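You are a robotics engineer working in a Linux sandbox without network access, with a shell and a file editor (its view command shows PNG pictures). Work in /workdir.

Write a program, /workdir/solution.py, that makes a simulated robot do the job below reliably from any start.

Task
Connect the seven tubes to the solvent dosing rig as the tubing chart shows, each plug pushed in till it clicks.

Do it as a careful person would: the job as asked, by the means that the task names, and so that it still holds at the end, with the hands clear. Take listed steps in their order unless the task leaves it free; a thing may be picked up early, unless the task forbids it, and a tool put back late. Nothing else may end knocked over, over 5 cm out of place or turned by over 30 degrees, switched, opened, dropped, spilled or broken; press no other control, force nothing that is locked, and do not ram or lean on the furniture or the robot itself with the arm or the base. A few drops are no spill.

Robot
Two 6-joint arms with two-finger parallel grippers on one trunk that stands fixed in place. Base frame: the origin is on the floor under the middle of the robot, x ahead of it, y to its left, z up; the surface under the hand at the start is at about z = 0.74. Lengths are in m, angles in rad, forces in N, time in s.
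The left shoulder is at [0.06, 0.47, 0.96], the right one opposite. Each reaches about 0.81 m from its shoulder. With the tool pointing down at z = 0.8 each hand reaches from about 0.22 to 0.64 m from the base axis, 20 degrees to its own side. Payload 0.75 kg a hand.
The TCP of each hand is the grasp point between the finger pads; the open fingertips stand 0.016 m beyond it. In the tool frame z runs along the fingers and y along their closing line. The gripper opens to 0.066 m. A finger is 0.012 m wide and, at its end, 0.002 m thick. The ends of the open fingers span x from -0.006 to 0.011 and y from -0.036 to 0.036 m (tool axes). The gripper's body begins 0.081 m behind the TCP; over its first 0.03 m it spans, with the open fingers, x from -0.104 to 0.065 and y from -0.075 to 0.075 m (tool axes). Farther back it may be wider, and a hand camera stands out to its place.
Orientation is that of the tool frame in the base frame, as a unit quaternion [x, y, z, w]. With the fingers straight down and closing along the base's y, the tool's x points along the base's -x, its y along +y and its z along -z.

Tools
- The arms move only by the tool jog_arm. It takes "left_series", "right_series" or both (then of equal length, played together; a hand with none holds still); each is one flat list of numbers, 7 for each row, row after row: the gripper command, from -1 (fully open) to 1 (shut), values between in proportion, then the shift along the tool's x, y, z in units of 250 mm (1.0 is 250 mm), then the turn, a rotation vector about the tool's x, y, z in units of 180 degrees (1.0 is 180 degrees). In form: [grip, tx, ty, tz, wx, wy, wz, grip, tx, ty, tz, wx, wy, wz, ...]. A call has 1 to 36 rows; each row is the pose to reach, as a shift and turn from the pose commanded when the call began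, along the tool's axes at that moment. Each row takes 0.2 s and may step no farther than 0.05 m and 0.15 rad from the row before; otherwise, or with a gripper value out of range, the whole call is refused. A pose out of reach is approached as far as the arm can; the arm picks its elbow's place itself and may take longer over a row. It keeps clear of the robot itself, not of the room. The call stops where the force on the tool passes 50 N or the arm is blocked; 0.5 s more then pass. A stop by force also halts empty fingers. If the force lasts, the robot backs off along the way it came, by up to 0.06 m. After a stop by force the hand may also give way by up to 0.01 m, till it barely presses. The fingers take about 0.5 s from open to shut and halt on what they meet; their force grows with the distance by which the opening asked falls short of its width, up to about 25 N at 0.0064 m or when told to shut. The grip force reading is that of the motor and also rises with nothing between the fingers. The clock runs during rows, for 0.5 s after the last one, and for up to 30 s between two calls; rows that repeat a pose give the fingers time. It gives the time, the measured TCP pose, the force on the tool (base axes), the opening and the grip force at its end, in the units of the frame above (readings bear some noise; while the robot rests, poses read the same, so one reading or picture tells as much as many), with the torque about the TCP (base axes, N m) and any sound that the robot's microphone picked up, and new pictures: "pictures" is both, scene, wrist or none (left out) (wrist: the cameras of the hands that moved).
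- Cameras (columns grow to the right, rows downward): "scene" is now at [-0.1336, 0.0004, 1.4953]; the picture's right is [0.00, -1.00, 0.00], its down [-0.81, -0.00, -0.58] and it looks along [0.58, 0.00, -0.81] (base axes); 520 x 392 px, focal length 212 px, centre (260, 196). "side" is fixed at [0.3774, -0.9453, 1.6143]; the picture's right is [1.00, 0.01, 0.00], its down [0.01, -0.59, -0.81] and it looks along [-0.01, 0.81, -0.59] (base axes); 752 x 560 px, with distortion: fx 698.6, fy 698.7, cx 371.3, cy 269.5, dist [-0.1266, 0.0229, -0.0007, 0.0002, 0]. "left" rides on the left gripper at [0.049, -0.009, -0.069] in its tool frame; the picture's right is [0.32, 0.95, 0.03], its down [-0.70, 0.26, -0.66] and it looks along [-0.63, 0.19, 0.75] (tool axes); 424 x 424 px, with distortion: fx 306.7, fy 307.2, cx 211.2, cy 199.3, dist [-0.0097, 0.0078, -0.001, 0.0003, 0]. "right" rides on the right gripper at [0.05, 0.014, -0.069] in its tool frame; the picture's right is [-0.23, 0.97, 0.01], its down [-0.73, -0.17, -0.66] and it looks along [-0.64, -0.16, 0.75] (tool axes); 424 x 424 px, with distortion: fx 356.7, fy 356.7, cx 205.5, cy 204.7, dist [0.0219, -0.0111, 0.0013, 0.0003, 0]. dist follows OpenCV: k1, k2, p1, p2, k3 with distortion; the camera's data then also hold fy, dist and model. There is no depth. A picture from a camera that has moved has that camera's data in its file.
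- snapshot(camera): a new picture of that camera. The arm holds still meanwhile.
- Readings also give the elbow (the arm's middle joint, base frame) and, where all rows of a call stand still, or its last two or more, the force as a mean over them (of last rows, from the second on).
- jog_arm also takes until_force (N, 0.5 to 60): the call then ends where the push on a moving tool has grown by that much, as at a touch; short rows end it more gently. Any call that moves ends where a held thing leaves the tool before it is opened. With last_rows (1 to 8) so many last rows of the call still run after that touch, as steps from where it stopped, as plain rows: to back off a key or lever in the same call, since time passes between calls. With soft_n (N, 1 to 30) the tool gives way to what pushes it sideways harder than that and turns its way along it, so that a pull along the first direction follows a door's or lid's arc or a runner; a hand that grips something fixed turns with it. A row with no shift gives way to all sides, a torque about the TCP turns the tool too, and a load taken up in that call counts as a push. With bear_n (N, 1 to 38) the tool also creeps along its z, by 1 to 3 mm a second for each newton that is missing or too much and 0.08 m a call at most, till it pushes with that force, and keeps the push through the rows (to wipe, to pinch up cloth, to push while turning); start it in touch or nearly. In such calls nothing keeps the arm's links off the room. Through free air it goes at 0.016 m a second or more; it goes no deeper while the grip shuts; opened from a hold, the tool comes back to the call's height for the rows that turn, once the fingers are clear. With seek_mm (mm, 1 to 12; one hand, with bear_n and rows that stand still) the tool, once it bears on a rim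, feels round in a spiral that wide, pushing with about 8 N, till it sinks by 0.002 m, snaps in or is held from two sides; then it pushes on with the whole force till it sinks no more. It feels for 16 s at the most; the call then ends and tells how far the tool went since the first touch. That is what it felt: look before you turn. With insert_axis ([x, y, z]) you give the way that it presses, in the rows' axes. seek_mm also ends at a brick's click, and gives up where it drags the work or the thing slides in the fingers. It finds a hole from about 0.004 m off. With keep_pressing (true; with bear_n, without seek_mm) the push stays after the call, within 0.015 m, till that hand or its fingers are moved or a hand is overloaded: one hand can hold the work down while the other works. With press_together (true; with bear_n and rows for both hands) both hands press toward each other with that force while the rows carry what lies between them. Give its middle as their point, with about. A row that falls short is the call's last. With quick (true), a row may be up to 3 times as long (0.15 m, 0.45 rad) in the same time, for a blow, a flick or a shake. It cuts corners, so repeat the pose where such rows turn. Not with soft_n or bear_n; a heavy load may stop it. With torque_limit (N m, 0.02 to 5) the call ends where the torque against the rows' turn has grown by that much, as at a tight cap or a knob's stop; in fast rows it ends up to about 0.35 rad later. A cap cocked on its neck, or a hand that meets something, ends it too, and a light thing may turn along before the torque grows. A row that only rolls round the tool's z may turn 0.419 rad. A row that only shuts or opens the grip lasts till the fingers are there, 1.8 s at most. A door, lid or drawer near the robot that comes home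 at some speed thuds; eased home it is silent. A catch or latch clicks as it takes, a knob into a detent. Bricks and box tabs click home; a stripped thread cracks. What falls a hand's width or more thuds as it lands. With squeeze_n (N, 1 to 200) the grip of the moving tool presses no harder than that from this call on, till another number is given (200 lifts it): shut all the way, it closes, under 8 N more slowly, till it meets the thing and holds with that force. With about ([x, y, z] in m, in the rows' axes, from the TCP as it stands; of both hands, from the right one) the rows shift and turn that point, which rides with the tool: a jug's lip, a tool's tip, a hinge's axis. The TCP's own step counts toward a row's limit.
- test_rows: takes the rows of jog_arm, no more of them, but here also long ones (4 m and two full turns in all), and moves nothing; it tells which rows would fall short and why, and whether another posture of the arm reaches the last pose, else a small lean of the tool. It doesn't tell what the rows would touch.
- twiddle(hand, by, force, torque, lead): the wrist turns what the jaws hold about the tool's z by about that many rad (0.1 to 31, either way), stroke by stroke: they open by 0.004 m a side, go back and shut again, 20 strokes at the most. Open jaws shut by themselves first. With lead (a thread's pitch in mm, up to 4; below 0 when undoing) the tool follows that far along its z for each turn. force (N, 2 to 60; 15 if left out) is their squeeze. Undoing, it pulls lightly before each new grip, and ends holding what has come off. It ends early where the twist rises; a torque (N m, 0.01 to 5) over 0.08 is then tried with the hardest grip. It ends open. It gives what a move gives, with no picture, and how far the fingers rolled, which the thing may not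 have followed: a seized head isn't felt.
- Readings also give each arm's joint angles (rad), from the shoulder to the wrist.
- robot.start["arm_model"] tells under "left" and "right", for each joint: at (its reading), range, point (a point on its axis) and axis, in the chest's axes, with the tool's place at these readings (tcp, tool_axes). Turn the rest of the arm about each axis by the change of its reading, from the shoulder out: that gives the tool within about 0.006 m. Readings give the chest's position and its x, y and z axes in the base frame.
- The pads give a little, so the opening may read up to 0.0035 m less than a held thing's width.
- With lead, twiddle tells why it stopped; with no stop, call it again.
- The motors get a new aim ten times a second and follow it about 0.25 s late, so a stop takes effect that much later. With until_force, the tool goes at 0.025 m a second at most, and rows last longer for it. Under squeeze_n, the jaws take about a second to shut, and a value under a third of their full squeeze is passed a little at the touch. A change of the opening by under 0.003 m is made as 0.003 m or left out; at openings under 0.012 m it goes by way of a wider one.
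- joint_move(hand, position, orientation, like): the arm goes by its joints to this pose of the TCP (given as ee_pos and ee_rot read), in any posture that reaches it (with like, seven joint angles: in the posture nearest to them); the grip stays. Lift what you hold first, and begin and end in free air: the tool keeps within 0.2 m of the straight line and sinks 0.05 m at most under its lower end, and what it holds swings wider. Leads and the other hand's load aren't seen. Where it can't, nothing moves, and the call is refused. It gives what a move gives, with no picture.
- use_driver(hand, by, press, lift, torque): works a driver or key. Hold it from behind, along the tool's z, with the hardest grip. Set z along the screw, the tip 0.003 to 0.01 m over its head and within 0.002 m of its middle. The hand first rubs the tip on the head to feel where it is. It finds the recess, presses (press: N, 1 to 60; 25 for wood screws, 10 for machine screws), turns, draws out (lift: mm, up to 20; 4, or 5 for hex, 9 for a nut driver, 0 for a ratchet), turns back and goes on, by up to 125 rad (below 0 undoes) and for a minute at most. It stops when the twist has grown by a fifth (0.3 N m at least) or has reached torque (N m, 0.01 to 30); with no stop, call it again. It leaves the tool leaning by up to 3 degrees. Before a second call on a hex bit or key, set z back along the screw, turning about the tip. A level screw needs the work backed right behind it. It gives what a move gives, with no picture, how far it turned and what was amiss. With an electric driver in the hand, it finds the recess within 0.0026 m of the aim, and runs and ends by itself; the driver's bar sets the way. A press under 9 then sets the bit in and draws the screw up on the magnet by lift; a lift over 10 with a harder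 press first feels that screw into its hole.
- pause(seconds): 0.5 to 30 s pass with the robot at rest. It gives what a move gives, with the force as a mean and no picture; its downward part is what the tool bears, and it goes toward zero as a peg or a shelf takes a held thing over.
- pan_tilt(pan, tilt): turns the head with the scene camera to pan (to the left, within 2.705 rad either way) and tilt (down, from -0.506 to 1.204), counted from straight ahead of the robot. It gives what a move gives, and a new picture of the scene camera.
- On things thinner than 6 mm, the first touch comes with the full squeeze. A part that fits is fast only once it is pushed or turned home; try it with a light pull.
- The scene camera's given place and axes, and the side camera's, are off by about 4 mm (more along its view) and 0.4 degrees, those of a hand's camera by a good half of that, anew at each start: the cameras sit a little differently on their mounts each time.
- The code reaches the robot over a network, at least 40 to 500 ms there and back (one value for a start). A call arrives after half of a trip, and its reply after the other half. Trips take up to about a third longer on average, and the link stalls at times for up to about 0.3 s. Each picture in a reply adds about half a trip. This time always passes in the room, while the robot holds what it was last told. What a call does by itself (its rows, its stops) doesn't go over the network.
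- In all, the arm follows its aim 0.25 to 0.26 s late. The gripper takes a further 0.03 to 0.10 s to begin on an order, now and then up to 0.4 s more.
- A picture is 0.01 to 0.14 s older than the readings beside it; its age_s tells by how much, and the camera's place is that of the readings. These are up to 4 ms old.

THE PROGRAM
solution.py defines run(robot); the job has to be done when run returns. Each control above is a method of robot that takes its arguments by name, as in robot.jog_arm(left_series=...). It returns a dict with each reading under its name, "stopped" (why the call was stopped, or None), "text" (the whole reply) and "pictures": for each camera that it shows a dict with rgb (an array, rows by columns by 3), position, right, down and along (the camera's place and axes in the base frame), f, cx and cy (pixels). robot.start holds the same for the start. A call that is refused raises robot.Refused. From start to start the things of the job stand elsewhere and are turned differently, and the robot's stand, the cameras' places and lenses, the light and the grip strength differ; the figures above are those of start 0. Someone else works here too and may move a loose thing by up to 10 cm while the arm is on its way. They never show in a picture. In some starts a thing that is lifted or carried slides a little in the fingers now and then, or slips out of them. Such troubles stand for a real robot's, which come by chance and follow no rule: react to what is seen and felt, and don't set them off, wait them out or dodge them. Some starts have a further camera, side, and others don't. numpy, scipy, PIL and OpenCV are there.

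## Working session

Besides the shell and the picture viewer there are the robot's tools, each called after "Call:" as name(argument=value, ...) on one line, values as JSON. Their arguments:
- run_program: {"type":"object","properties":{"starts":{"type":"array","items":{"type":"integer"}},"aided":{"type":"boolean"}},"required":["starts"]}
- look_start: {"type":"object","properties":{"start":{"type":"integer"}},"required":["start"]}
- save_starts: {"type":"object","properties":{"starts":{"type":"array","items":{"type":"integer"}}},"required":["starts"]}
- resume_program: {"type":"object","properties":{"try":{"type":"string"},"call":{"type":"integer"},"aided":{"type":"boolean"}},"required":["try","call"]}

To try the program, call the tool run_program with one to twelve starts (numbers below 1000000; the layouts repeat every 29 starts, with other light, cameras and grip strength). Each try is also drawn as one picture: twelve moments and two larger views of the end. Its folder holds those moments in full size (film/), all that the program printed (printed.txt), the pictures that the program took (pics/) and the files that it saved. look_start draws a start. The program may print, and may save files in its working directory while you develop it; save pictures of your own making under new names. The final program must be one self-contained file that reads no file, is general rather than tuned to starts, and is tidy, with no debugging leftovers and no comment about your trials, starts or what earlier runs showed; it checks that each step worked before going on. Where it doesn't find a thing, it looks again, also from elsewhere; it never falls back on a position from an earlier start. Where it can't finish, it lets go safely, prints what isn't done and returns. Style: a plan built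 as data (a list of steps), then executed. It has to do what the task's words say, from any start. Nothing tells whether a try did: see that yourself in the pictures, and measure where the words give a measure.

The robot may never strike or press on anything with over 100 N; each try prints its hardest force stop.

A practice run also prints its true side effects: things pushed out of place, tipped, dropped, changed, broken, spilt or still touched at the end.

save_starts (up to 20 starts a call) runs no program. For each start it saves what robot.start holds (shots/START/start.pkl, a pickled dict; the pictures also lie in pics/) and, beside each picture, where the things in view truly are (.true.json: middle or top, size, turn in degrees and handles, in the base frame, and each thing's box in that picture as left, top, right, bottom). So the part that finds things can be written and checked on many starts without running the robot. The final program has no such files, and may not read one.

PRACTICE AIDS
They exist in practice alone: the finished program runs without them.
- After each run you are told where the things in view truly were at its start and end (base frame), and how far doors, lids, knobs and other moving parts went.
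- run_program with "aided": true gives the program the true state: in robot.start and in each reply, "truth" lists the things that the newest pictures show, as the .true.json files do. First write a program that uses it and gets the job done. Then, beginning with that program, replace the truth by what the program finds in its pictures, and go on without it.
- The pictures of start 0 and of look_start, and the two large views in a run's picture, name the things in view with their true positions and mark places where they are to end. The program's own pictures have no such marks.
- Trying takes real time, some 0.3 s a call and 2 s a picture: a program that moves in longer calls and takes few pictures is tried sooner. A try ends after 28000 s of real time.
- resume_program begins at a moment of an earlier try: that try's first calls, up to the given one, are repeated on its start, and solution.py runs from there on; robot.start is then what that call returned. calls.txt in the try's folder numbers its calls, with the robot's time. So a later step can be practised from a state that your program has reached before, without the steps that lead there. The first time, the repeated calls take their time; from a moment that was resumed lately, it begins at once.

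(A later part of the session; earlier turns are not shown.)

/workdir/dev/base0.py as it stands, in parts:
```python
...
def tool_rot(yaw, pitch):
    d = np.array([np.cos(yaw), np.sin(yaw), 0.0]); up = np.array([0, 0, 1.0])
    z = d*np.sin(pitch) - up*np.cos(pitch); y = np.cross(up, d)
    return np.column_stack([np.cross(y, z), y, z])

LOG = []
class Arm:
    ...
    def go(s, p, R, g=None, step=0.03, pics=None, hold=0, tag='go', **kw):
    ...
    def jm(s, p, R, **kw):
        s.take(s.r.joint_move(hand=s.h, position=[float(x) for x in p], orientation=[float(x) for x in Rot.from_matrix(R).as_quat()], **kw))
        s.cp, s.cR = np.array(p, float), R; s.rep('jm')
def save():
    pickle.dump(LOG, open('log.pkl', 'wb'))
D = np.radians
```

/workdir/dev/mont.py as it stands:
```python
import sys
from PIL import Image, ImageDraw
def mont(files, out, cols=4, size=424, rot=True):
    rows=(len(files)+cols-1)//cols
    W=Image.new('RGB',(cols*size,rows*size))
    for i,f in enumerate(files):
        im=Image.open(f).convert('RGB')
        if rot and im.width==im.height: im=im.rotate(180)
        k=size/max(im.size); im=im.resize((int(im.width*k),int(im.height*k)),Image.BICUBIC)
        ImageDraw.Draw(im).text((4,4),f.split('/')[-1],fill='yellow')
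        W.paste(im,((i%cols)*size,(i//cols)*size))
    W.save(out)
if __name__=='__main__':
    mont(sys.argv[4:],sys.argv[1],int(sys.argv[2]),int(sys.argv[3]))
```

View /workdir/v/a.png

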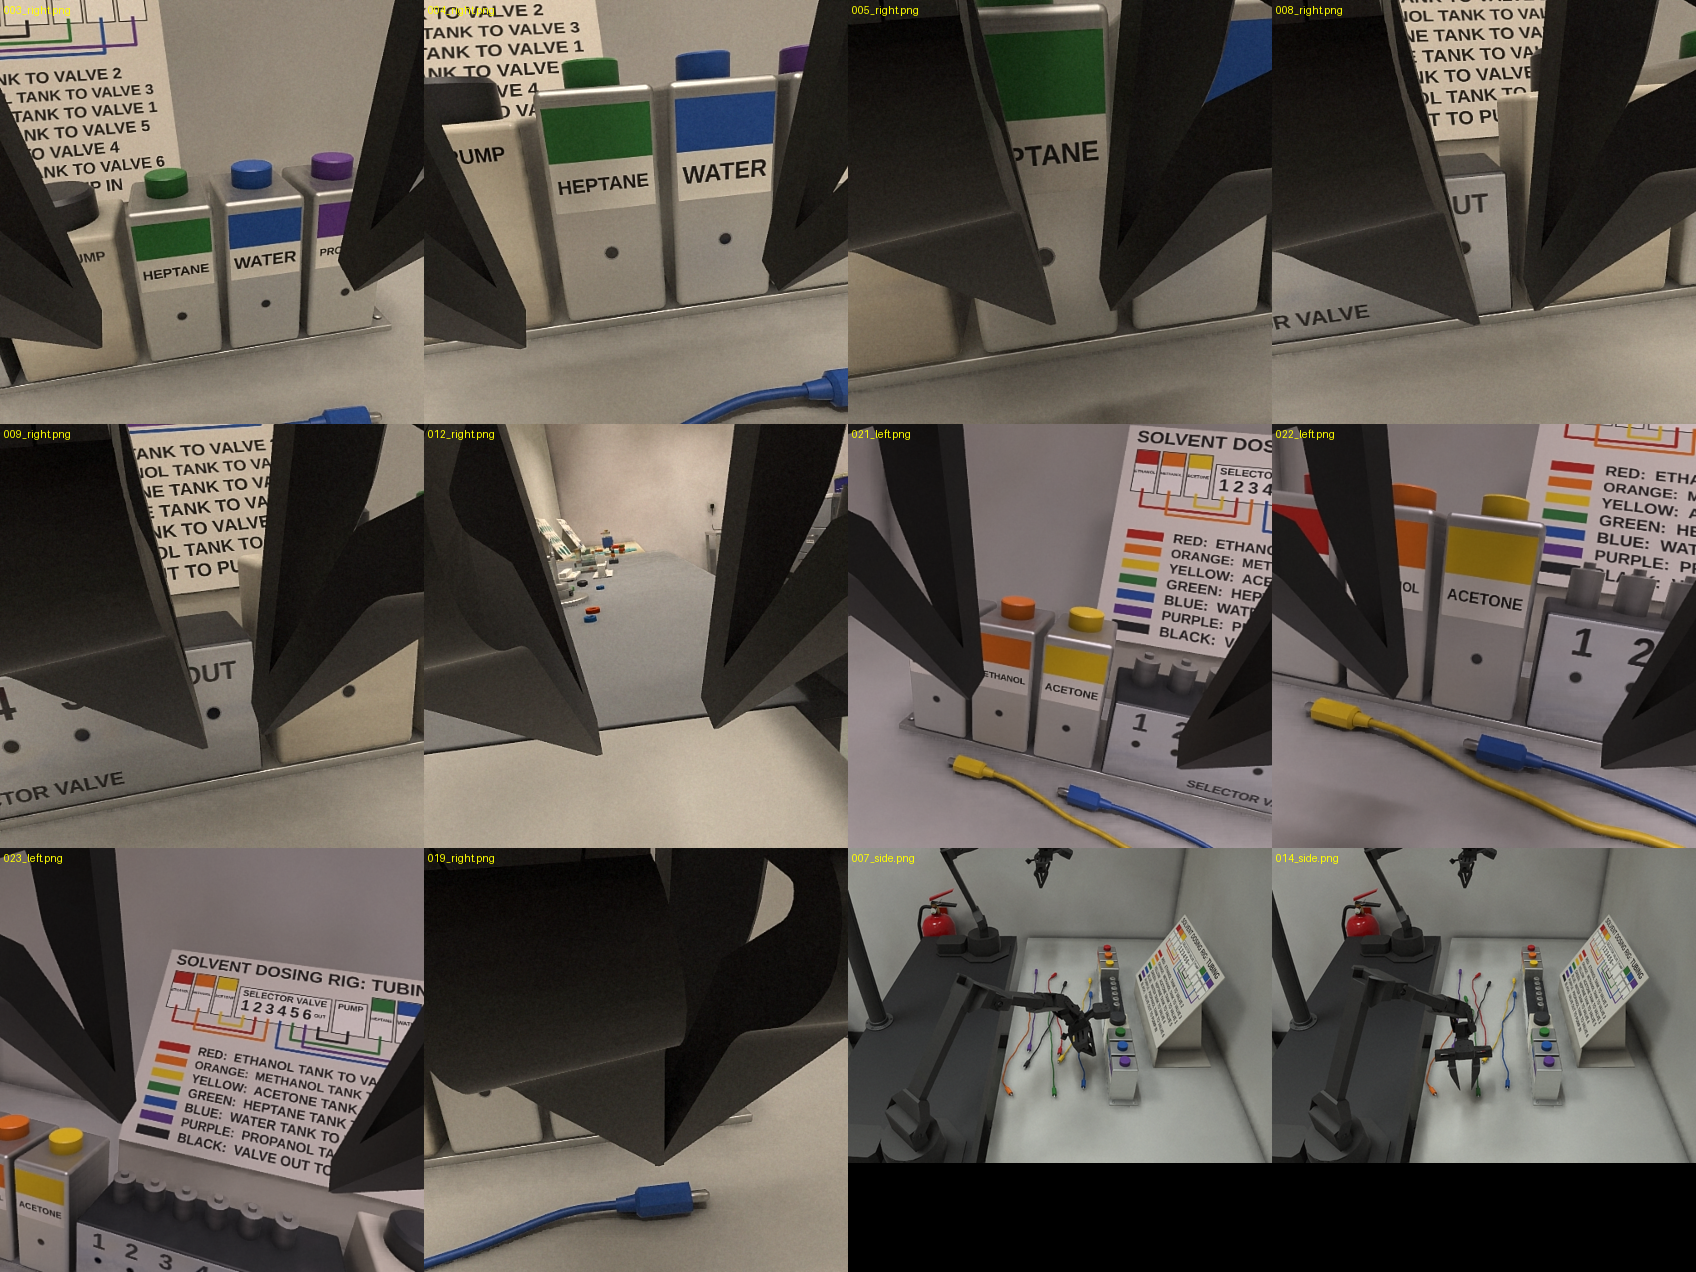

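```bash
cd /workdir; cat > dev/kin0.py <<'EOF'
import numpy as np
from scipy.spatial.transform import Rotation as Rot
J=[0,1,3,4,5,6]
def fk(m,q,chest=(0,0,0.96)):
    R=np.eye(3); t=np.zeros(3)
    for k,j in enumerate(J):
        a=np.array(m['axis'][j]); a=a/np.linalg.norm(a); p=np.array(m['point'][j])
        Rj=Rot.from_rotvec(a*(q[k]-m['at'][j])).as_matrix()
        t=t+R@(p-Rj@p); R=R@Rj
    return R@np.array(m['tcp'])+t+chest, R@np.array(m['tool_axes']).T
EOF
cat dev/base0.py - > solution.py <<'EOF'
def run(robot):
    L, R = Arm(robot, 'left'), Arm(robot, 'right')
    LOG.append(dict(tag='start', o=robot.start))
    rng = np.random.default_rng(1)
    try:
        for A, B, sg in ((L, R, 1), (R, L, -1)):
            B.jm([0.30, -0.5*sg, 1.1], tool_rot(0, 0))
            for yaw, pitch, x, y, z in [(0,-30,.35,.2,1.05),(0,-15,.3,.1,1.0),(0,0,.3,.3,.95),(0,20,.3,.15,.92),(0,30,.36,.3,.84),(0,30,.36,.1,.84),(0,30,.4,.0,.82),
                   (45,25,.35,.1,.86),(90,0,.36,.15,.95),(90,25,.36,.12,.85),(90,25,.33,.25,.85),(45,0,.35,.2,.98),(-45,0,.35,.3,.98),(-45,25,.33,.3,.88),(-90,25,.36,.1,.85),(-90,25,.33,-.05,.85),(-90,0,.36,.1,.95),(-90,-20,.36,.3,1.0)]:
                if sg < 0 and yaw > 10: y = min(y, 0.1)
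                A.go([x, y*sg, z], tool_rot(D(yaw*sg), D(pitch)), pics='wrist', hold=1, step=0.04)
        R.jm([0.33, -0.12, 1.0], tool_rot(D(90), D(50)))
        for yaw in (0, -45, -90):
            L.jm([0.33, 0.10, 0.97], tool_rot(D(yaw), 0))
            L.go(L.cp, L.cR, g=0.6, hold=3)
            LOG.append(dict(tag='other', o=robot.snapshot(camera='right'), l=L.o))
    finally:
        save()
EOF
python3 - <<'EOF'
from PIL import Image
a=Image.open('/workdir/runs/003_start0/pics/019_right.png').rotate(180).crop((160,300,320,400)).resize((960,600),Image.BICUBIC)
b=Image.open('/workdir/runs/003_start0/pics/022_left.png').rotate(180).crop((10,200,330,400)).resize((960,600),Image.BICUBIC)
W=Image.new('RGB',(1920,600));W.paste(a,(0,0));W.paste(b,(960,0));W.resize((1440,450)).save('/workdir/v/a.png')
EOF
```

```text
(no output)
```

Call:
run_program(starts=[0,4,17], aided=true)

```text
start 0: the program ran to its end; ended at 86 s after 48 calls; force stops 0; side effects: none; picture: runs/004_start0/film.png
truly, at the start (base frame, m): red tube middle [0.35, 0.201, 0.744]; red tube plug middle [0.343, 0.425, 0.746], turned -30.0 degrees; red tube plug middle [0.371, -0.027, 0.746], turned -8.0 degrees; orange tube middle [0.237, 0.025, 0.742]; orange tube plug middle [0.24, 0.25, 0.746], turned 17.0 degrees; orange tube plug middle [0.226, -0.195, 0.746], turned 34.0 degrees; yellow tube middle [0.441, 0.159, 0.742]; yellow tube plug middle [0.489, 0.385, 0.746], turned -4.0 degrees; yellow tube plug middle [0.376, -0.061, 0.746], turned -26.0 degrees; green tube middle [0.338, 0.034, 0.747]; green tube plug middle [0.301, 0.257, 0.746], turned 13.0 degrees; green tube plug middle [0.356, -0.195, 0.746], turned -176.0 degrees; blue tube middle [0.447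, 0.064, 0.743]; blue tube plug middle [0.486, 0.288, 0.746], turned -4.0 degrees; blue tube plug middle [0.441, -0.164, 0.746], turned -5.0 degrees; purple tube middle [0.274, 0.22, 0.742]
truly, at the end (base frame, m): red tube middle [0.35, 0.201, 0.744]; red tube plug middle [0.343, 0.425, 0.746], turned -30.0 degrees; red tube plug middle [0.371, -0.027, 0.746], turned -8.0 degrees; orange tube middle [0.237, 0.025, 0.742]; orange tube plug middle [0.24, 0.25, 0.746], turned 17.0 degrees; orange tube plug middle [0.226, -0.195, 0.746], turned 34.0 degrees; yellow tube middle [0.441, 0.159, 0.742]; yellow tube plug middle [0.489, 0.385, 0.746], turned -4.0 degrees; yellow tube plug middle [0.376, -0.061, 0.746], turned -26.0 degrees; green tube middle [0.338, 0.034, 0.747]; green tube plug middle [0.301, 0.257, 0.746], turned 13.0 degrees; green tube plug middle [0.356, -0.195, 0.746], turned -176.0 degrees; blue tube middle [0.447, 0.064, 0.743]; blue tube plug middle [0.486, 0.288, 0.746], turned -4.0 degrees; blue tube plug middle [0.441, -0.164, 0.746], turned -5.0 degrees; purple tube middle [0.274, 0.22, 0.742]
 q [1.033, 0.787, 0.0, 1.185, -0.22, 1.587, 2.641] None
go right t 61.4 cmd [ 0.35 -0.1   0.98] err mm [ -3.   -1.3 -20.6] deg [-2.22  1.54 -0.18] F [0.2, 0.6, -1.5] gap 0.066 0.0 q [0.911, 0.435, 0.0, 1.297, -0.002, 1.456, 1.698] None
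go right t 65.0 cmd [ 0.35 -0.3   0.98] err mm [-2.1  1.8 -8.1] deg [-0.68  1.33  0.03] F [2.1, 2.0, 0.5] gap 0.066 0.1 q [0.538, -0.017, 0.0, 1.892, 0.0, 1.293, -0.248] None
go right t 66.6 cmd [ 0.33 -0.3   0.88] err mm [-3.4  1.2 -4.9] deg [-0.62  0.74  0.34] F [2.1, 1.1, 0.0] gap 0.066 0.1 q [0.494, -0.126, 0.0, 2.461, 0.3, 0.421, -0.548] None
go right t 68.8 cmd [ 0.36 -0.1   0.85] err mm [-2.6 -4.9 -7.2] deg [-0.76  0.71 -0.59] F [-2.3, -2.1, 0.9] gap 0.066 0.1 q [0.757, 0.415, 0.0, 1.822, 0.51, 0.674, -1.166] None
go right t 70.4 cmd [0.33 0.05 0.85] err mm [ -3.9  -5.6 -12.1] deg [-1.08  0.57  0.04] F [-2.3, -3.5, 0.7] gap 0.066 0.0 q [1.018, 0.702, 0.0, 1.316, 0.314, 0.794, -0.738] None
go right t 72.2 cmd [ 0.36 -0.1   0.95] err mm [ -3.9  -2.6 -18.8] deg [-2.03  1.86  0.  ] F [0.4, 0.3, -3.0] gap 0.066 0.1 q [0.892, 0.473, 0.0, 1.332, 0.002, 1.386, -0.681] None
go right t 74.2 cmd [ 0.36 -0.3   1.  ] err mm [ -1.2   1.9 -11. ] deg [-0.7   1.32  0.01] F [3.1, 2.0, 0.3] gap 0.066 0.1 q [0.675, 0.129, 0.0, 1.691, -0.267, 1.571, -0.867] None
jm right t 76.5 cmd [ 0.33 -0.12  1.  ] err mm [ -2.2   0.8 -12.3] deg [-1.58  1.39  0.47] F [3.5, 1.8, 0.6] gap 0.066 0.0 q [0.637, 0.04, 0.0, 2.004, 0.998, 0.82, -1.546] None
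jm left t 78.4 cmd [0.33 0.1  0.97] err mm [-2.7  4.7 -8.7] deg [ 1.26  1.15 -0.23] F [-2.7, 4.2, -0.5] gap 0.066 0.0 q [0.937, 0.37, 0.0, 1.393, 0.002, 1.408, 0.934] None
go left t 80.2 cmd [0.33 0.1  0.97] err mm [-1.8  4.1 -8.6] deg [ 1.26  0.92 -0.23] F [-1.9, 3.9, -0.7] gap 0.0133 0.1 q [0.937, 0.372, 0.0, 1.391, 0.0, 1.407, 0.934] None
jm left t 81.7 cmd [0.33 0.1  0.97] err mm [-0.4  2.5 -8.5] deg [0.88 0.63 0.69] F [-0.8, -0.6, 0.6] gap 0.0133 0.1 q [0.937, 0.374, 0.0, 1.386, 0.0, 1.401, 0.164] None
go left t 83.0 cmd [0.33 0.1  0.97] err mm [-0.3  2.3 -8.5] deg [0.84 0.52 0.59] F [0.8, 0.4, 1.3] gap 0.0133 0.0 q [0.937, 0.374, 0.0, 1.386, 0.0, 1.4, 0.162] None
jm left t 84.5 cmd [0.33 0.1  0.97] err mm [-1.2  3.5 -8.4] deg [1.22 0.73 0.81] F [-0.5, 1.4, -0.4] gap 0.0133 0.0 q [0.937, 0.374, 0.0, 1.386, -0.002, 1.407, -0.62] None
go left t 85.8 cmd [0.33 0.1  0.97] err mm [-0.7  3.5 -8.4] deg [1.22 0.57 0.65] F [-1.7, 1.3, 0.5] gap 0.0133 0.0 q [0.937, 0.374, 0.0, 1.386, -0.003, 1.405, -0.623] None

start 4: the program ran to its end; ended at 91 s after 48 calls; force stops 0; side effects: none; picture: runs/004_start4/film.png
truly, at the start (base frame, m): red tube middle [0.438, 0.21, 0.735]; red tube plug middle [0.49, 0.428, 0.737], turned 18.0 degrees; red tube plug middle [0.398, -0.015, 0.736], turned -1.0 degrees; orange tube middle [0.298, 0.119, 0.733]; orange tube plug middle [0.313, 0.349, 0.736], turned -4.0 degrees; orange tube plug middle [0.285, -0.11, 0.736], turned -9.0 degrees; yellow tube middle [0.473, 0.206, 0.733]; yellow tube plug middle [0.539, 0.406, 0.736], turned -61.0 degrees; yellow tube plug middle [0.449, -0.018, 0.736], turned -25.0 degrees; green tube middle [0.367, -0.016, 0.733]; green tube plug middle [0.389, 0.212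, 0.736], turned -3.0 degrees; green tube plug middle [0.398, -0.237, 0.736], turned 27.0 degrees; blue tube middle [0.525, 0.047, 0.733]; blue tube plug middle [0.511, 0.275, 0.736], turned 13.0 degrees; blue tube plug middle [0.485, -0.177, 0.736], turned -20.0 degrees; purple tube middle [0.335, 0.125, 0.733]
truly, at the end (base frame, m): red tube middle [0.438, 0.21, 0.735]; red tube plug middle [0.49, 0.428, 0.737], turned 18.0 degrees; red tube plug middle [0.398, -0.015, 0.736], turned -1.0 degrees; orange tube middle [0.298, 0.119, 0.733]; orange tube plug middle [0.313, 0.349, 0.736], turned -4.0 degrees; orange tube plug middle [0.285, -0.11, 0.736], turned -9.0 degrees; yellow tube middle [0.473, 0.206, 0.733]; yellow tube plug middle [0.539, 0.406, 0.736], turned -61.0 degrees; yellow tube plug middle [0.449, -0.018, 0.736], turned -25.0 degrees; green tube middle [0.367, -0.016, 0.733]; green tube plug middle [0.389, 0.212, 0.736], turned -3.0 degrees; green tube plug middle [0.398, -0.237, 0.736], turned 27.0 degrees; blue tube middle [0.525, 0.047, 0.733]; blue tube plug middle [0.511, 0.275, 0.736], turned 13.0 degrees; blue tube plug middle [0.485, -0.177, 0.736], turned -20.0 degrees; purple tube middle [0.335, 0.125, 0.733]
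[1.033, 0.787, 0.0, 1.185, -0.215, 1.587, 2.637] None
go right t 64.7 cmd [ 0.35 -0.1   0.98] err mm [ -3.1  -2.2 -19.7] deg [-2.3   1.33 -0.18] F [0.8, 1.0, -2.6] gap 0.066 0.1 q [0.911, 0.431, 0.0, 1.3, -0.005, 1.456, 1.7] None
go right t 68.4 cmd [ 0.35 -0.3   0.98] err mm [-1.8  1.2 -7.6] deg [-0.69  1.08 -0.18] F [3.8, 2.2, 0.7] gap 0.066 0.1 q [0.536, -0.021, 0.0, 1.894, 0.0, 1.293, -0.246] None
go right t 70.1 cmd [ 0.33 -0.3   0.88] err mm [-2.3 -0.9 -4.8] deg [-0.47  0.8   0.16] F [2.0, 0.8, 0.6] gap 0.066 0.0 q [0.483, -0.126, 0.0, 2.459, 0.309, 0.424, -0.562] None
go right t 72.5 cmd [ 0.36 -0.1   0.85] err mm [-3.2 -6.3 -8.9] deg [-0.92  0.83 -0.4 ] F [-1.5, -2.4, 0.4] gap 0.066 0.1 q [0.756, 0.417, 0.0, 1.826, 0.51, 0.674, -1.173] None
go right t 74.2 cmd [0.33 0.05 0.85] err mm [ -4.4  -5.5 -11.9] deg [-1.17  0.6   0.3 ] F [-1.9, -3.6, 0.3] gap 0.066 0.0 q [1.018, 0.703, 0.0, 1.314, 0.314, 0.796, -0.742] None
go right t 76.1 cmd [ 0.36 -0.1   0.95] err mm [ -4.1  -3.4 -19.5] deg [-2.03  1.7  -0.16] F [1.0, 1.7, -1.5] gap 0.066 0.1 q [0.892, 0.469, 0.0, 1.339, 0.0, 1.379, -0.677] None
go right t 78.2 cmd [ 0.36 -0.3   1.  ] err mm [-0.8  1.8 -8.9] deg [-0.78  1.21 -0.13] F [2.7, 3.2, 0.9] gap 0.066 0.1 q [0.675, 0.127, 0.0, 1.686, -0.269, 1.576, -0.867] None
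jm right t 80.5 cmd [ 0.33 -0.12  1.  ] err mm [ -1.9   0.2 -11.6] deg [-1.15  1.38  0.29] F [3.3, 3.0, -0.6] gap 0.066 0.0 q [0.634, 0.038, 0.0, 2.009, 1.009, 0.819, -1.553] None
jm left t 82.6 cmd [0.33 0.1  0.97] err mm [-2.8  4.  -8.9] deg [ 1.26  1.03 -0.34] F [-2.1, 3.6, -0.5] gap 0.066 0.1 q [0.939, 0.37, 0.0, 1.393, 0.002, 1.407, 0.932] None
go left t 84.4 cmd [0.33 0.1  0.97] err mm [-2.1  3.7 -8.5] deg [ 1.26  0.92 -0.11] F [-2.9, 2.4, -1.1] gap 0.0132 0.1 q [0.939, 0.372, 0.0, 1.388, 0.0, 1.408, 0.937] None
jm left t 86.1 cmd [0.33 0.1  0.97] err mm [-1.3  2.4 -8.6] deg [1.03 0.69 0.69] F [-1.5, 1.7, -0.3] gap 0.0132 0.1 q [0.939, 0.372, 0.0, 1.388, 0.0, 1.401, 0.166] None
go left t 87.6 cmd [0.33 0.1  0.97] err mm [-1.5  3.  -8.7] deg [1.18 0.75 0.59] F [-1.8, 3.7, -0.1] gap 0.0132 0.1 q [0.939, 0.372, 0.0, 1.388, 0.0, 1.405, 0.164] None
jm left t 89.2 cmd [0.33 0.1  0.97] err mm [-1.3  3.  -8.5] deg [1.22 0.73 0.49] F [-0.7, 0.5, -0.4] gap 0.0132 0.1 q [0.939, 0.374, 0.0, 1.386, -0.002, 1.407, -0.623] None
go left t 90.7 cmd [0.33 0.1  0.97] err mm [-1.1  3.  -8.5] deg [1.22 0.73 0.49] F [-1.6, 1.5, -0.6] gap 0.0132 0.1 q [0.939, 0.374, 0.0, 1.386, -0.003, 1.407, -0.623] None

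start 17: the program ran to its end; ended at 88 s after 48 calls; force stops 0; side effects: none; picture: runs/004_start17/film.png
truly, at the start (base frame, m): red tube middle [0.438, 0.257, 0.741]; red tube plug middle [0.469, 0.486, 0.745], turned -9.0 degrees; red tube plug middle [0.401, 0.029, 0.745], turned -5.0 degrees; orange tube middle [0.326, 0.023, 0.741]; orange tube plug middle [0.254, 0.232, 0.745], turned 21.0 degrees; orange tube plug middle [0.304, -0.195, 0.745], turned -33.0 degrees; yellow tube middle [0.42, 0.156, 0.742]; yellow tube plug middle [0.444, 0.386, 0.745], turned 169.0 degrees; yellow tube plug middle [0.404, -0.075, 0.745], turned -6.0 degrees; green tube middle [0.379, 0.09, 0.742]; green tube plug middle [0.353, 0.32, 0.745], turned 6.0 degrees; green tube plug middle [0.399, -0.141, 0.745], turned 6.0 degrees; blue tube middle [0.476, 0.162, 0.741]; blue tube plug middle [0.493, 0.38, 0.745], turned -24.0 degrees; blue tube plug middle [0.49, -0.058, 0.745], turned -23.0 degrees; purple tube middle [0.368, 0.207, 0.741]
truly, at the end (base frame, m): red tube middle [0.438, 0.257, 0.741]; red tube plug middle [0.469, 0.486, 0.745], turned -9.0 degrees; red tube plug middle [0.401, 0.029, 0.745], turned -5.0 degrees; orange tube middle [0.326, 0.023, 0.741]; orange tube plug middle [0.254, 0.232, 0.745], turned 21.0 degrees; orange tube plug middle [0.304, -0.195, 0.745], turned -33.0 degrees; yellow tube middle [0.42, 0.156, 0.742]; yellow tube plug middle [0.444, 0.386, 0.745], turned 169.0 degrees; yellow tube plug middle [0.404, -0.075, 0.745], turned -6.0 degrees; green tube middle [0.379, 0.09, 0.742]; green tube plug middle [0.353, 0.32, 0.745], turned 6.0 degrees; green tube plug middle [0.399, -0.141, 0.745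], turned 6.0 degrees; blue tube middle [0.476, 0.162, 0.741]; blue tube plug middle [0.493, 0.38, 0.745], turned -24.0 degrees; blue tube plug middle [0.49, -0.058, 0.745], turned -23.0 degrees; purple tube middle [0.368, 0.207, 0.741]
0.787, 0.0, 1.189, -0.22, 1.581, 2.641] None
go right t 63.0 cmd [ 0.35 -0.1   0.98] err mm [ -4.3  -2.  -19.8] deg [-2.22  1.54 -0.07] F [0.2, 1.2, -0.7] gap 0.0659 0.1 q [0.911, 0.431, 0.0, 1.3, -0.002, 1.457, 1.698] None
go right t 66.6 cmd [ 0.35 -0.3   0.98] err mm [-1.3  1.2 -8.3] deg [-0.84  1.14 -0.08] F [2.4, 1.2, 0.3] gap 0.0659 0.0 q [0.538, -0.017, 0.0, 1.892, -0.003, 1.292, -0.246] None
go right t 68.3 cmd [ 0.33 -0.3   0.88] err mm [-3.3  0.4 -4.4] deg [-0.5   0.76  0.41] F [1.4, 1.6, 1.3] gap 0.0659 0.1 q [0.49, -0.127, 0.0, 2.461, 0.307, 0.424, -0.559] None
go right t 70.6 cmd [ 0.36 -0.1   0.85] err mm [-3.8 -5.9 -8. ] deg [-0.84  1.07 -0.34] F [-2.1, -1.7, 1.4] gap 0.0659 0.1 q [0.757, 0.417, 0.0, 1.822, 0.51, 0.681, -1.168] None
go right t 72.2 cmd [0.33 0.05 0.85] err mm [ -1.8  -6.2 -11.6] deg [-1.41  0.75 -0.  ] F [-2.8, -3.8, 0.8] gap 0.0659 0.1 q [1.012, 0.705, 0.0, 1.307, 0.312, 0.805, -0.737] None
go right t 74.2 cmd [ 0.36 -0.1   0.95] err mm [ -4.3  -2.1 -20.2] deg [-1.94  1.78  0.  ] F [1.3, 0.6, -1.0] gap 0.0659 0.1 q [0.892, 0.473, 0.0, 1.333, 0.003, 1.381, -0.679] None
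go right t 76.3 cmd [ 0.36 -0.3   1.  ] err mm [-0.2  2.3 -8.8] deg [-0.78  1.02 -0.26] F [2.5, 2.7, -0.1] gap 0.0659 0.2 q [0.675, 0.129, 0.0, 1.684, -0.269, 1.576, -0.862] None
jm right t 78.6 cmd [ 0.33 -0.12  1.  ] err mm [ -2.6   0.4 -11.7] deg [-1.22  1.1   0.33] F [2.3, 2.4, -0.3] gap 0.0659 0.0 q [0.637, 0.037, 0.0, 2.011, 1.009, 0.813, -1.557] None
jm left t 80.6 cmd [0.33 0.1  0.97] err mm [-2.6  4.5 -8.7] deg [ 1.37  1.03 -0.57] F [-2.0, 3.6, -1.2] gap 0.0659 0.0 q [0.939, 0.372, 0.0, 1.391, 0.0, 1.41, 0.93] None
go left t 82.2 cmd [0.33 0.1  0.97] err mm [-1.7  3.7 -8.8] deg [1.15 0.8  0.23] F [-2.4, 3.3, -1.2] gap 0.0129 0.2 q [0.939, 0.372, 0.0, 1.389, 0.0, 1.405, 0.941] None
jm left t 83.7 cmd [0.33 0.1  0.97] err mm [-1.4  3.4 -8.7] deg [1.22 0.86 0.69] F [-2.9, 3.0, -0.1] gap 0.0129 0.0 q [0.939, 0.375, 0.0, 1.386, -0.002, 1.408, 0.166] None
go left t 85.1 cmd [0.33 0.1  0.97] err mm [-1.4  3.4 -8.7] deg [1.22 0.86 0.44] F [-2.4, 2.6, -1.2] gap 0.0129 0.0 q [0.939, 0.375, 0.0, 1.386, -0.002, 1.408, 0.162] None
jm left t 86.7 cmd [0.33 0.1  0.97] err mm [-1.   2.5 -9. ] deg [0.97 0.65 0.49] F [-0.6, -0.1, 0.3] gap 0.0129 0.1 q [0.939, 0.375, 0.0, 1.386, 0.0, 1.403, -0.623] None
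go left t 88.1 cmd [0.33 0.1  0.97] err mm [-0.9  2.4 -9. ] deg [0.97 0.65 0.49] F [0.0, -0.2, 0.8] gap 0.0129 0.0 q [0.939, 0.375, 0.0, 1.386, 0.0, 1.403, -0.627] None
```

View /workdir/v/a.png

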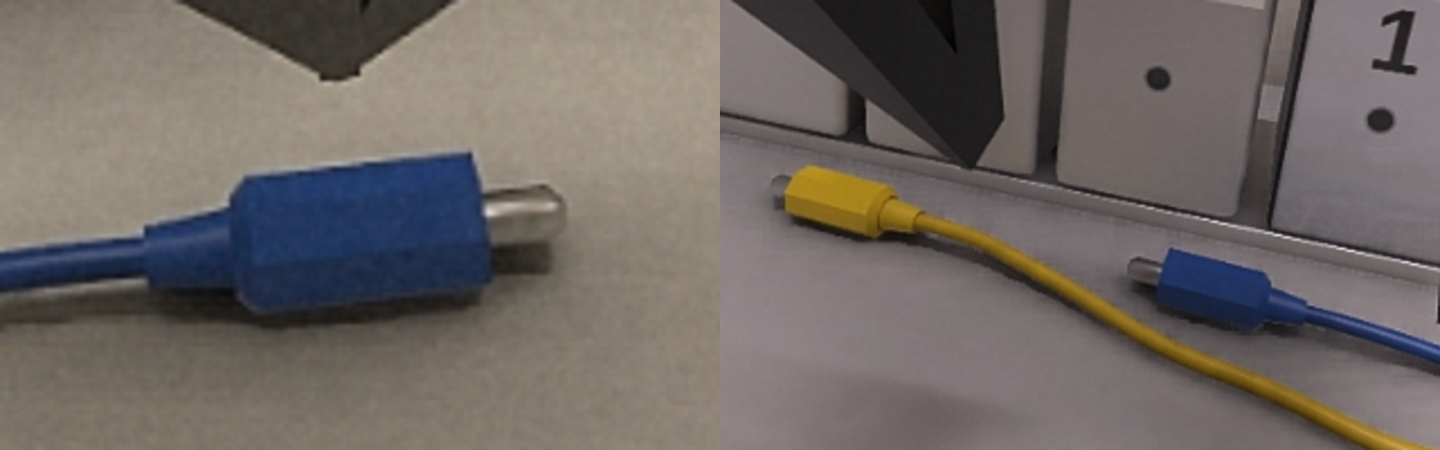

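```bash
cd /workdir; cat > dev/fit1.py <<'EOF'
import pickle,numpy as np,cv2,sys
from scipy.spatial.transform import Rotation as Rot
from scipy.optimize import least_squares
sys.path.insert(0,'dev'); from kin0 import *
np.set_printoptions(precision=1,suppress=True,linewidth=200)
def proj(c,R,p,X):
    Y=(X-p)@R; x=Y[:,0]/Y[:,2]; y=Y[:,1]/Y[:,2]; k1,k2,p1,p2,_=c['dist']; r2=x*x+y*y; s=1+k1*r2+k2*r2*r2
    return np.c_[c['f']*(x*s+2*p1*x*y+p2*(r2+2*x*x))+c['cx'],c['fy']*(y*s+p1*(r2+2*y*y)+2*p2*x*y)+c['cy']]
for s in [0,4,17]:
    L=pickle.load(open(f'runs/004_start{s}/log.pkl','rb'))
    am=L[0]['o']['arm_model']
    if s==0:
        t=L[3]['o']['truth']; print(type(t), str(t)[:600])
    for h in ['left','right']:
        D=[]
        for e in L:
            o=e['o']
            if e.get('h')!=h or h not in o.get('pictures',{}): continue
            c=o['pictures'][h]; X=[];U=[]
            for t in o['truth']:
                if 'plug' in t['name'] and 'box' in t:
                    b=t['box']
                    if isinstance(b,dict): b=b.get(h)
                    if b and min(b)>0 and max(b)<424: X.append(t['centre']);U.append([(b[0]+b[2])/2,(b[1]+b[3])/2])
            if len(X): D.append((o,c,np.array(X),np.array(U)))
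        print(s,h,[len(d[2]) for d in D])
EOF
python3 dev/fit1.py
```

```text
<class 'list'> [{'name': 'red tube', 'centre': [0.35, 0.201, 0.744], 'corners': [[0.333, 0.408, 0.746], [0.374, -0.008, 0.746], [0.374, -0.008, 0.746], [0.333, 0.408, 0.746]], 'top_z': 0.747}, {'name': 'red tube plug', 'centre': [0.343, 0.425, 0.746], 'size': [0.014, 0.014, 0.043], 'yaw': -30.0, 'tilt': 90, 'foot_top_z': [0.737, 0.755]}, {'name': 'red tube plug', 'centre': [0.371, -0.027, 0.746], 'size': [0.014, 0.014, 0.043], 'yaw': -8.0, 'tilt': 90, 'foot_top_z': [0.737, 0.755]}, {'name': 'orange tube', 'centre': [0.237, 0.025, 0.742], 'corners': [[0.215, -0.179, 0.746], [0.215, -0.179, 0.746], [0.246, 0.2
0 left []
0 right []
4 left []
4 right []
17 left []
17 right []
```

```bash
cd /workdir; P=runs/004_start4/pics; ls $P/*.png | wc -l; python3 dev/mont.py v/a.png 5 380 $(ls $P/*left.png | sed -n '2,4p;7p;10,12p;16p;18,19p') $(ls $P/*right.png | sed -n '2,3p;20,22p')
```

```text
43
```

View /workdir/v/a.png

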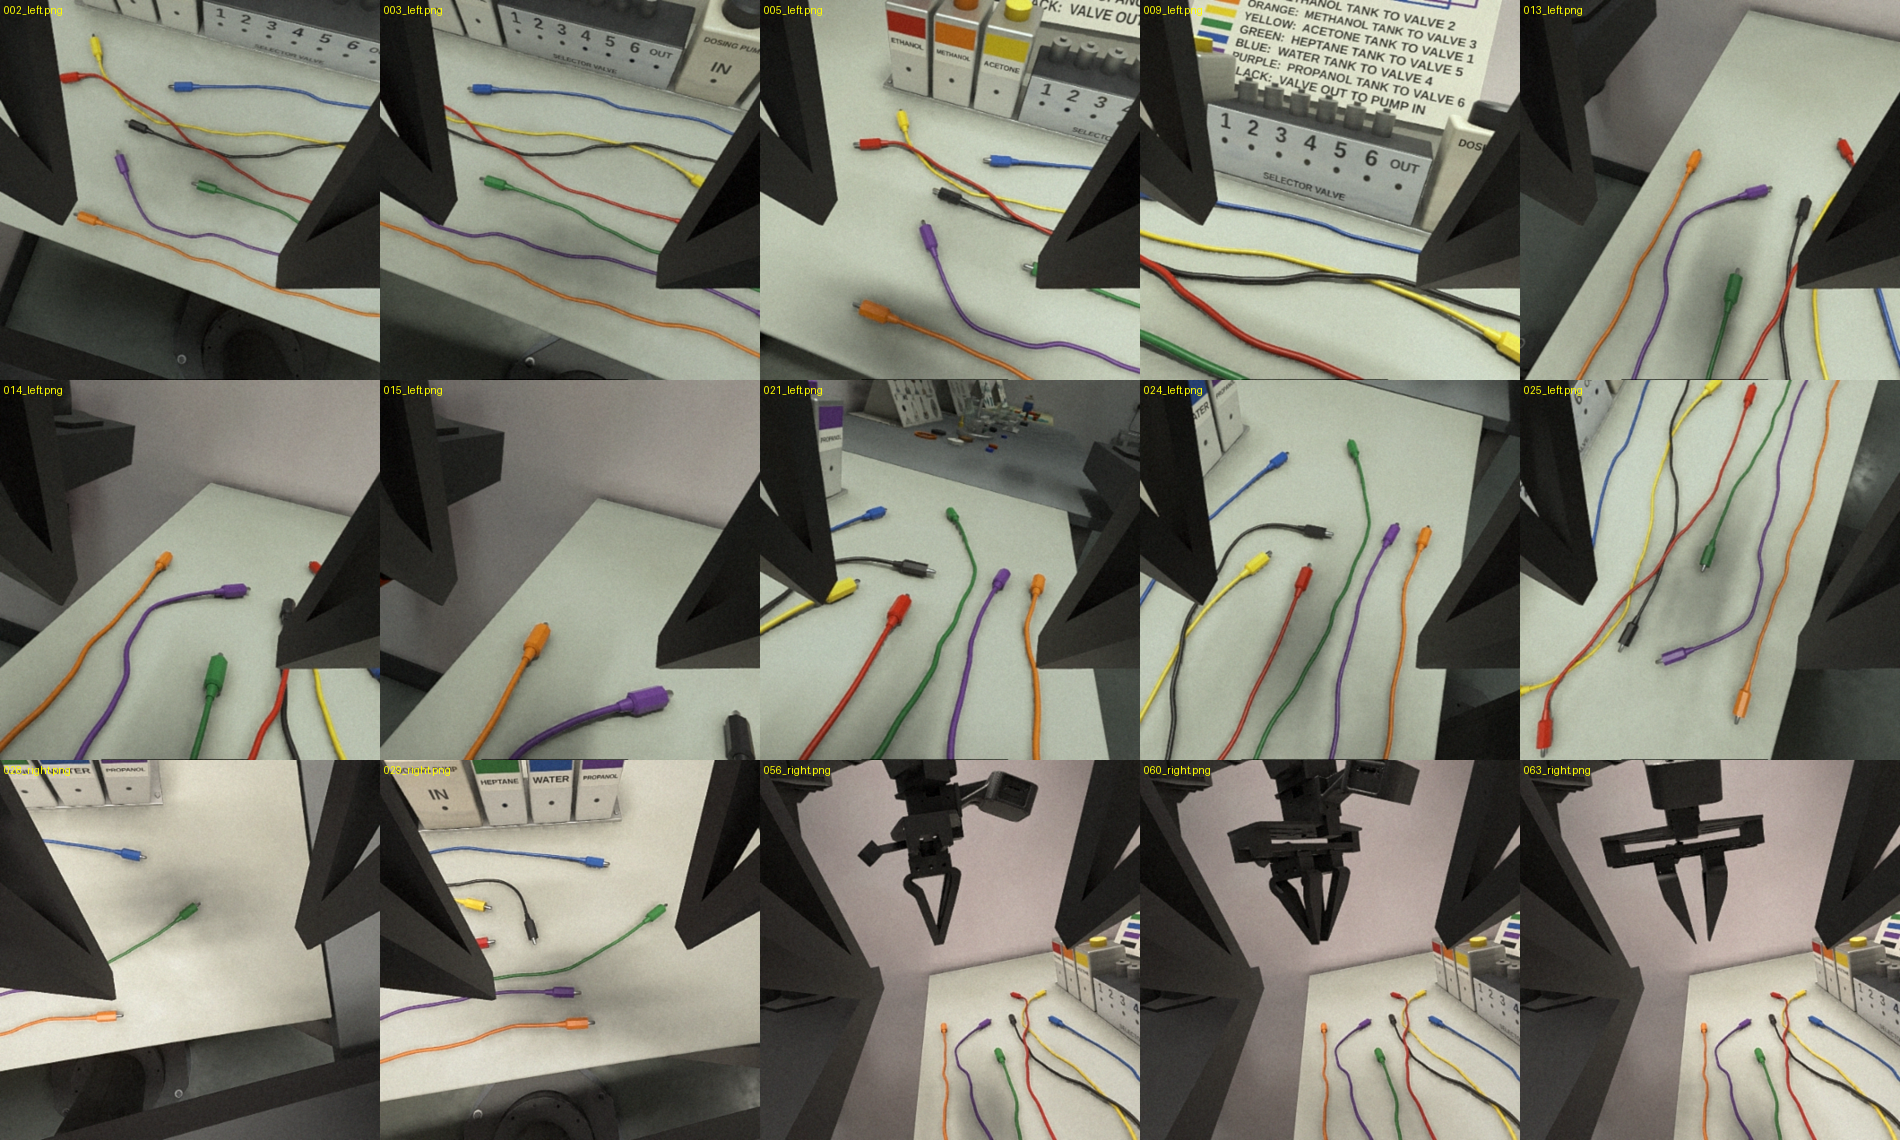

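```bash
cd /workdir; cat > dev/fit1.py <<'EOF'
import pickle,numpy as np,cv2,sys
from scipy.spatial.transform import Rotation as Rot
from scipy.optimize import least_squares
sys.path.insert(0,'dev'); from kin0 import *
np.set_printoptions(precision=1,suppress=True,linewidth=200)
def proj(c,R,p,X):
    Y=(X-p)@R; x=Y[:,0]/Y[:,2]; y=Y[:,1]/Y[:,2]; k1,k2,p1,p2,_=c['dist']; r2=x*x+y*y; s=1+k1*r2+k2*r2*r2
    return np.c_[c['f']*(x*s+2*p1*x*y+p2*(r2+2*x*x))+c['cx'],c['fy']*(y*s+p1*(r2+2*y*y)+2*p2*x*y)+c['cy']],Y[:,2]
HUE=dict(red=(-12,12),orange=(14,36),yellow=(38,65),green=(90,160),blue=(195,235),purple=(250,295))
def blob(rgb,col,uv,px):
    hsv=cv2.cvtColor(cv2.GaussianBlur(rgb,(0,0),0.7).astype(np.float32)/255,cv2.COLOR_RGB2HSV)
    lo,hi=HUE[col]; m=(((hsv[...,0]-lo)%360<hi-lo)&(hsv[...,1]>0.33)&(hsv[...,2]>0.15)).astype(np.uint8)
    k=int(px*0.0095)|1
    m=cv2.morphologyEx(m,cv2.MORPH_OPEN,cv2.getStructuringElement(cv2.MORPH_ELLIPSE,(k,k)))
    n,lab,st,ce=cv2.connectedComponentsWithStats(m)
    c=[(np.linalg.norm(ce[i]-uv),i) for i in range(1,n) if 0.5<st[i,4]/(px*px*0.025*0.0135)<1.6]
    if c and min(c)[0]<50: return ce[min(c)[1]]
def data(s,h):
    L=pickle.load(open(f'runs/004_start{s}/log.pkl','rb'))
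    am=L[0]['o']['arm_model'][h]
    T=[t for t in L[0]['o']['truth'] if 'plug' in t['name']]
    D=[]
    for e in L:
        o=e['o']
        if h not in o.get('pictures',{}) or h+'_ee_pos' not in o: continue
        c=o['pictures'][h]; X=[];U=[]; Rc=np.c_[c['right'],c['down'],c['along']]
        for t in T:
            uv,z=proj(c,Rc,c['position'],np.array([t['centre']]))
            if z[0]>0.05 and uv.min()>10 and uv.max()<414 and z[0]<0.55:
                b=blob(c['rgb'],t['name'].split()[0],uv[0],c['f']/z[0])
                if b is not None and b.min()>15 and b.max()<409: X.append(t['centre']);U.append(b)
        if len(X): D.append((o,c,Rc,np.array(X),np.array(U)))
    return am,D
if __name__=='__main__':
  for s in [0,4,17]:
    for h in ['left','right']:
        am,D=data(s,h)
        print(s,h,[len(d[3]) for d in D])
        def res(x,mode):
            r=[]
            for o,c,Rc,X,U in D:
                p=np.array(o[h+'_ee_pos']); R=Rot.from_quat(o[h+'_ee_rot']).as_matrix()
                cR=R.T@Rc; cp=R.T@(c['position']-p)
                if mode>=1:
                    q=np.array(o[h+'_joint angles'])[J]
                    p0,R0=fk(am,q); p1,R1=fk(am,q+np.radians(x[6:12]))
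                    p=p+p1-p0; R=R1@np.linalg.inv(R0)@R
                if mode>=2: p=p+x[12:15]*1e-3
                p=p+R@x[3:6]*1e-3; R=R@Rot.from_rotvec(np.radians(x[:3])).as_matrix()
                r.append((proj(c,R@cR,p+R@cp,X)[0]-U).ravel())
            return np.concatenate(r+[x*0.1])
        for mode,n in ((0,6),(1,12),(2,15)):
            f=least_squares(res,np.zeros(n),args=(mode,),loss='soft_l1')
            print('  mode',mode,'raw',np.median(abs(res(np.zeros(n),mode))).round(1),'med',np.median(abs(f.fun[:-n])).round(2),'p90',np.percentile(abs(f.fun[:-n]),90).round(2),f.x[:3],f.x[3:6],f.x[6:12],f.x[12:])
EOF
python3 dev/fit1.py
```

```text
0 left [3, 3, 2, 3, 2, 2, 2, 4, 4, 1, 3, 2, 1, 4, 3, 5, 4]
  mode 0 raw 10.3 med 6.0 p90 17.85 [-6.5 -1.5  0.8] [ -3.7 -26.2   7.2] [] []
  mode 1 raw 9.8 med 0.56 p90 1.29 [-0.3  0.   1.7] [-0.4 -0.9  0.3] [ 1.1 -0.1  0.  -3.3 -0.1 -0.4] []
  mode 2 raw 8.5 med 0.41 p90 1.08 [-0.4 -0.   2.1] [-0.3 -1.2 -0.8] [ 1.  -0.2  0.1 -3.3  0.   0. ] [ 0.5 -1.9 -1.7]
0 right [2, 1, 4, 1, 1, 1, 2, 3, 2, 1, 2, 2, 2, 5, 5, 6, 4]
  mode 0 raw 9.1 med 4.92 p90 12.44 [ 1.2  3.  -2.4] [-12.9   2.7  -0.9] [] []
  mode 1 raw 8.5 med 0.64 p90 1.77 [-0.1  0.   0.2] [-2.3  0.4  0. ] [-0.1  0.4 -0.1 -1.3  0.6 -2.6] []
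  mode 2 raw 8.4 med 0.34 p90 1.2 [-0.   0.  -1.3] [-2.4  0.5  0.4] [ 0.4 -0.   0.6 -1.1  0.4 -0.8] [ 6.  -1.2  0.4]
4 left [5, 4, 3, 4, 2, 3, 1, 4, 3, 2, 1, 5, 3, 1, 5, 2, 5, 3]
  mode 0 raw 4.8 med 3.71 p90 9.31 [-2.4  1.3 -0.1] [-7.2 -4.8 -2.7] [] []
  mode 1 raw 4.5 med 0.44 p90 1.7 [-0.3 -0.1  0.7] [-2.2  0.8  0.9] [-0.   0.5 -0.8 -0.6  1.3  0.8] []
  mode 2 raw 4.4 med 0.46 p90 1.5 [-0.2 -0.1  0.6] [-2.1  1.5  0.2] [ 0.2  0.3 -0.6 -0.6  1.4  0.8] [ 2.3  0.2 -1.8]
4 right [4, 3, 4, 1, 4, 2, 3, 2, 2, 3, 2, 1, 4, 2, 2, 4, 4, 5, 2]
  mode 0 raw 5.8 med 2.24 p90 5.0 [-0.  -0.1 -2.7] [ 4.5  3.4 -4.1] [] []
  mode 1 raw 5.2 med 0.43 p90 1.42 [-0.3 -0.1 -2.2] [ 4.7  0.1 -1.7] [ 0.4 -0.1  0.2 -1.  -0.3 -0.5] []
  mode 2 raw 4.8 med 0.38 p90 1.45 [-0.3 -0.  -2.1] [ 4.3  0.2 -2.7] [ 0.4 -0.2  0.1 -1.  -0.3 -0.6] [-0.4 -0.1 -1.8]
17 left [4, 5, 1, 4, 3, 2, 1, 3, 4, 2, 2, 4, 3, 5, 3, 5, 3]
  mode 0 raw 8.4 med 6.53 p90 18.52 [-4.3  1.1 -0.9] [ -0.1 -17.4  -4.2] [] []
  mode 1 raw 8.2 med 0.72 p90 2.15 [-0.3 -0.2  0.9] [-1.6 -5.3 -2.4] [-0.6  0.7 -1.1 -0.6  2.9  0.2] []
  mode 2 raw 8.0 med 0.44 p90 1.43 [ 0.2 -0.3  0.6] [-1.3 -2.7 -2.9] [ 0.1 -0.1 -0.1 -0.4  3.   0.5] [ 8.4 -0.2 -2.1]
17 right [5, 4, 4, 1, 3, 3, 3, 3, 3, 2, 2, 4, 4, 2, 3, 4, 7, 4]
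  mode 0 raw 12.4 med 10.77 p90 21.75 [-3.9 -1.3 -1.8] [  6.1 -18.3   3.2] [] []
  mode 1 raw 11.8 med 0.85 p90 2.02 [-0.6 -0.2 -3. ] [ 0.1 -3.8  2.5] [-1.4 -1.2  1.1  4.6 -0.8  3.8] []
  mode 2 raw 11.6 med 0.5 p90 1.59 [-0.3  0.1 -2.1] [-0.6 -1.9  1.4] [-1.3 -1.   0.4  4.7 -0.7  2.7] [-2.2 -5.  -2.5]
```

```bash
cd /workdir; cat > dev/fit2.py <<'EOF'
import sys; sys.path.insert(0,'dev')
from fit1 import *
np.set_printoptions(precision=4,suppress=True,linewidth=200)
def campose(am,h,o,x):
    c=o['pictures'][h]; Rc=np.c_[c['right'],c['down'],c['along']]
    p=np.array(o[h+'_ee_pos']); R=Rot.from_quat(o[h+'_ee_rot']).as_matrix()
    cR=R.T@Rc; cp=R.T@(c['position']-p)
    q=np.array(o[h+'_joint angles'])[J]
    p0,R0=fk(am,q); p1,R1=fk(am,q+np.radians(x[:6]))
    p=p+p1-p0; R=R1@np.linalg.inv(R0)@R
    return R@Rot.from_rotvec(np.radians(x[6:9])).as_matrix()@cR,p+R@(cp+x[9:12]*1e-3)
if __name__=='__main__':
  out={}
  for s in [0,4,17]:
    for h in ['left','right']:
        am,D=data(s,h)
        def res(x):
            r=[]
            for o,c,Rc,X,U in D:
                r.append((proj(c,*campose(am,h,o,x),X)[0]-U).ravel())
            return np.concatenate(r+[x/np.array([1,1,1,3,3,3,.25,.25,.25,2,2,2])])
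        f=least_squares(res,np.zeros(12),loss='soft_l1'); out[s,h]=f.x
        print(s,h,np.round(f.x,2),np.median(abs(f.fun)))
  pickle.dump(out,open('dev/cal004.pkl','wb'))
  # plane sweep
  ims=[]
  for s in [0,4,17]:
    L=pickle.load(open(f'runs/004_start{s}/log.pkl','rb')); V=[]
    for e in L:
        h=e.get('h'); o=e['o']
        if h and h in o.get('pictures',{}) and abs(o['pictures'][h]['along'][1])<0.7 and o['pictures'][h]['along'][0]>0.3:
            V.append((o['pictures'][h],)+campose(L[0]['o']['arm_model'][h],h,o,out[s,h]))
    def rect(x0,k,res):
        Y,Z=np.meshgrid(np.arange(0.55,-0.3,-res),np.arange(0.89,0.72,-res)); X=np.c_[(x0+k*(Y.ravel()-0.1)),Y.ravel(),Z.ravel()]; S=[]
        for c,R,p in V:
            uv,z=proj(c,R,p,X); uv[z<0.03]=-1; uv=uv.reshape(Y.shape+(2,)).astype(np.float32)
            im=cv2.remap(c['rgb'],uv,None,cv2.INTER_LINEAR).astype(float); im[im.max(-1)<45]=np.nan; S.append(im/np.nanmedian(im,axis=(0,1)))
        return np.array(S)
    import warnings; warnings.simplefilter('ignore')
    best=min((np.nanmean(np.nanstd(rect(x0,k,0.003)[:,12:42],axis=0)),x0,k) for x0 in np.arange(0.51,0.61,0.004) for k in np.arange(-0.06,0.061,0.02))
    print(s,best); ims.append(np.nan_to_num(np.nanmedian(rect(best[1],best[2],0.0005),axis=0)*140).clip(0,255).astype(np.uint8))
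  cv2.imwrite('v/a.png',np.vstack(ims)[...,::-1])
EOF
time python3 dev/fit2.py
```

```text
0 left [ 1.12 -0.08  0.03 -3.29 -0.11 -2.11 -0.21  0.01  0.02 -0.39 -0.61  0.24] 0.5903460081029266
0 right [-0.1   0.38 -0.11 -1.32  0.58 -2.43 -0.09 -0.   -0.02 -2.24  0.37  0.07] 0.6072866542700126
4 left [-0.    0.51 -0.76 -0.65  1.31  0.1  -0.22 -0.09 -0.01 -2.02  0.72  0.78] 0.4260099502731265
4 right [ 0.39 -0.07  0.15 -0.97 -0.35 -2.71 -0.24 -0.09 -0.01  4.63  0.13 -1.74] 0.4015054213020477
17 left [-0.6   0.64 -1.1  -0.58  2.93 -0.6  -0.14 -0.23  0.04 -1.21 -4.71 -1.83] 0.7178235016555448
17 right [-1.38 -1.1   1.08  4.66 -0.82  0.68 -0.48 -0.17  0.02  0.18 -3.86  2.03] 0.7976204226526704
0 (np.float64(0.1548682036715507), np.float64(0.514), np.float64(1.3877787807814457e-17))
4 (np.float64(0.17071476986541306), np.float64(0.5740000000000001), np.float64(0.060000000000000026))
17 (np.float64(0.13334764664630874), np.float64(0.5700000000000001), np.float64(-0.039999999999999994))
real	0m30.531s
user	0m30.928s
sys	0m3.842s
```

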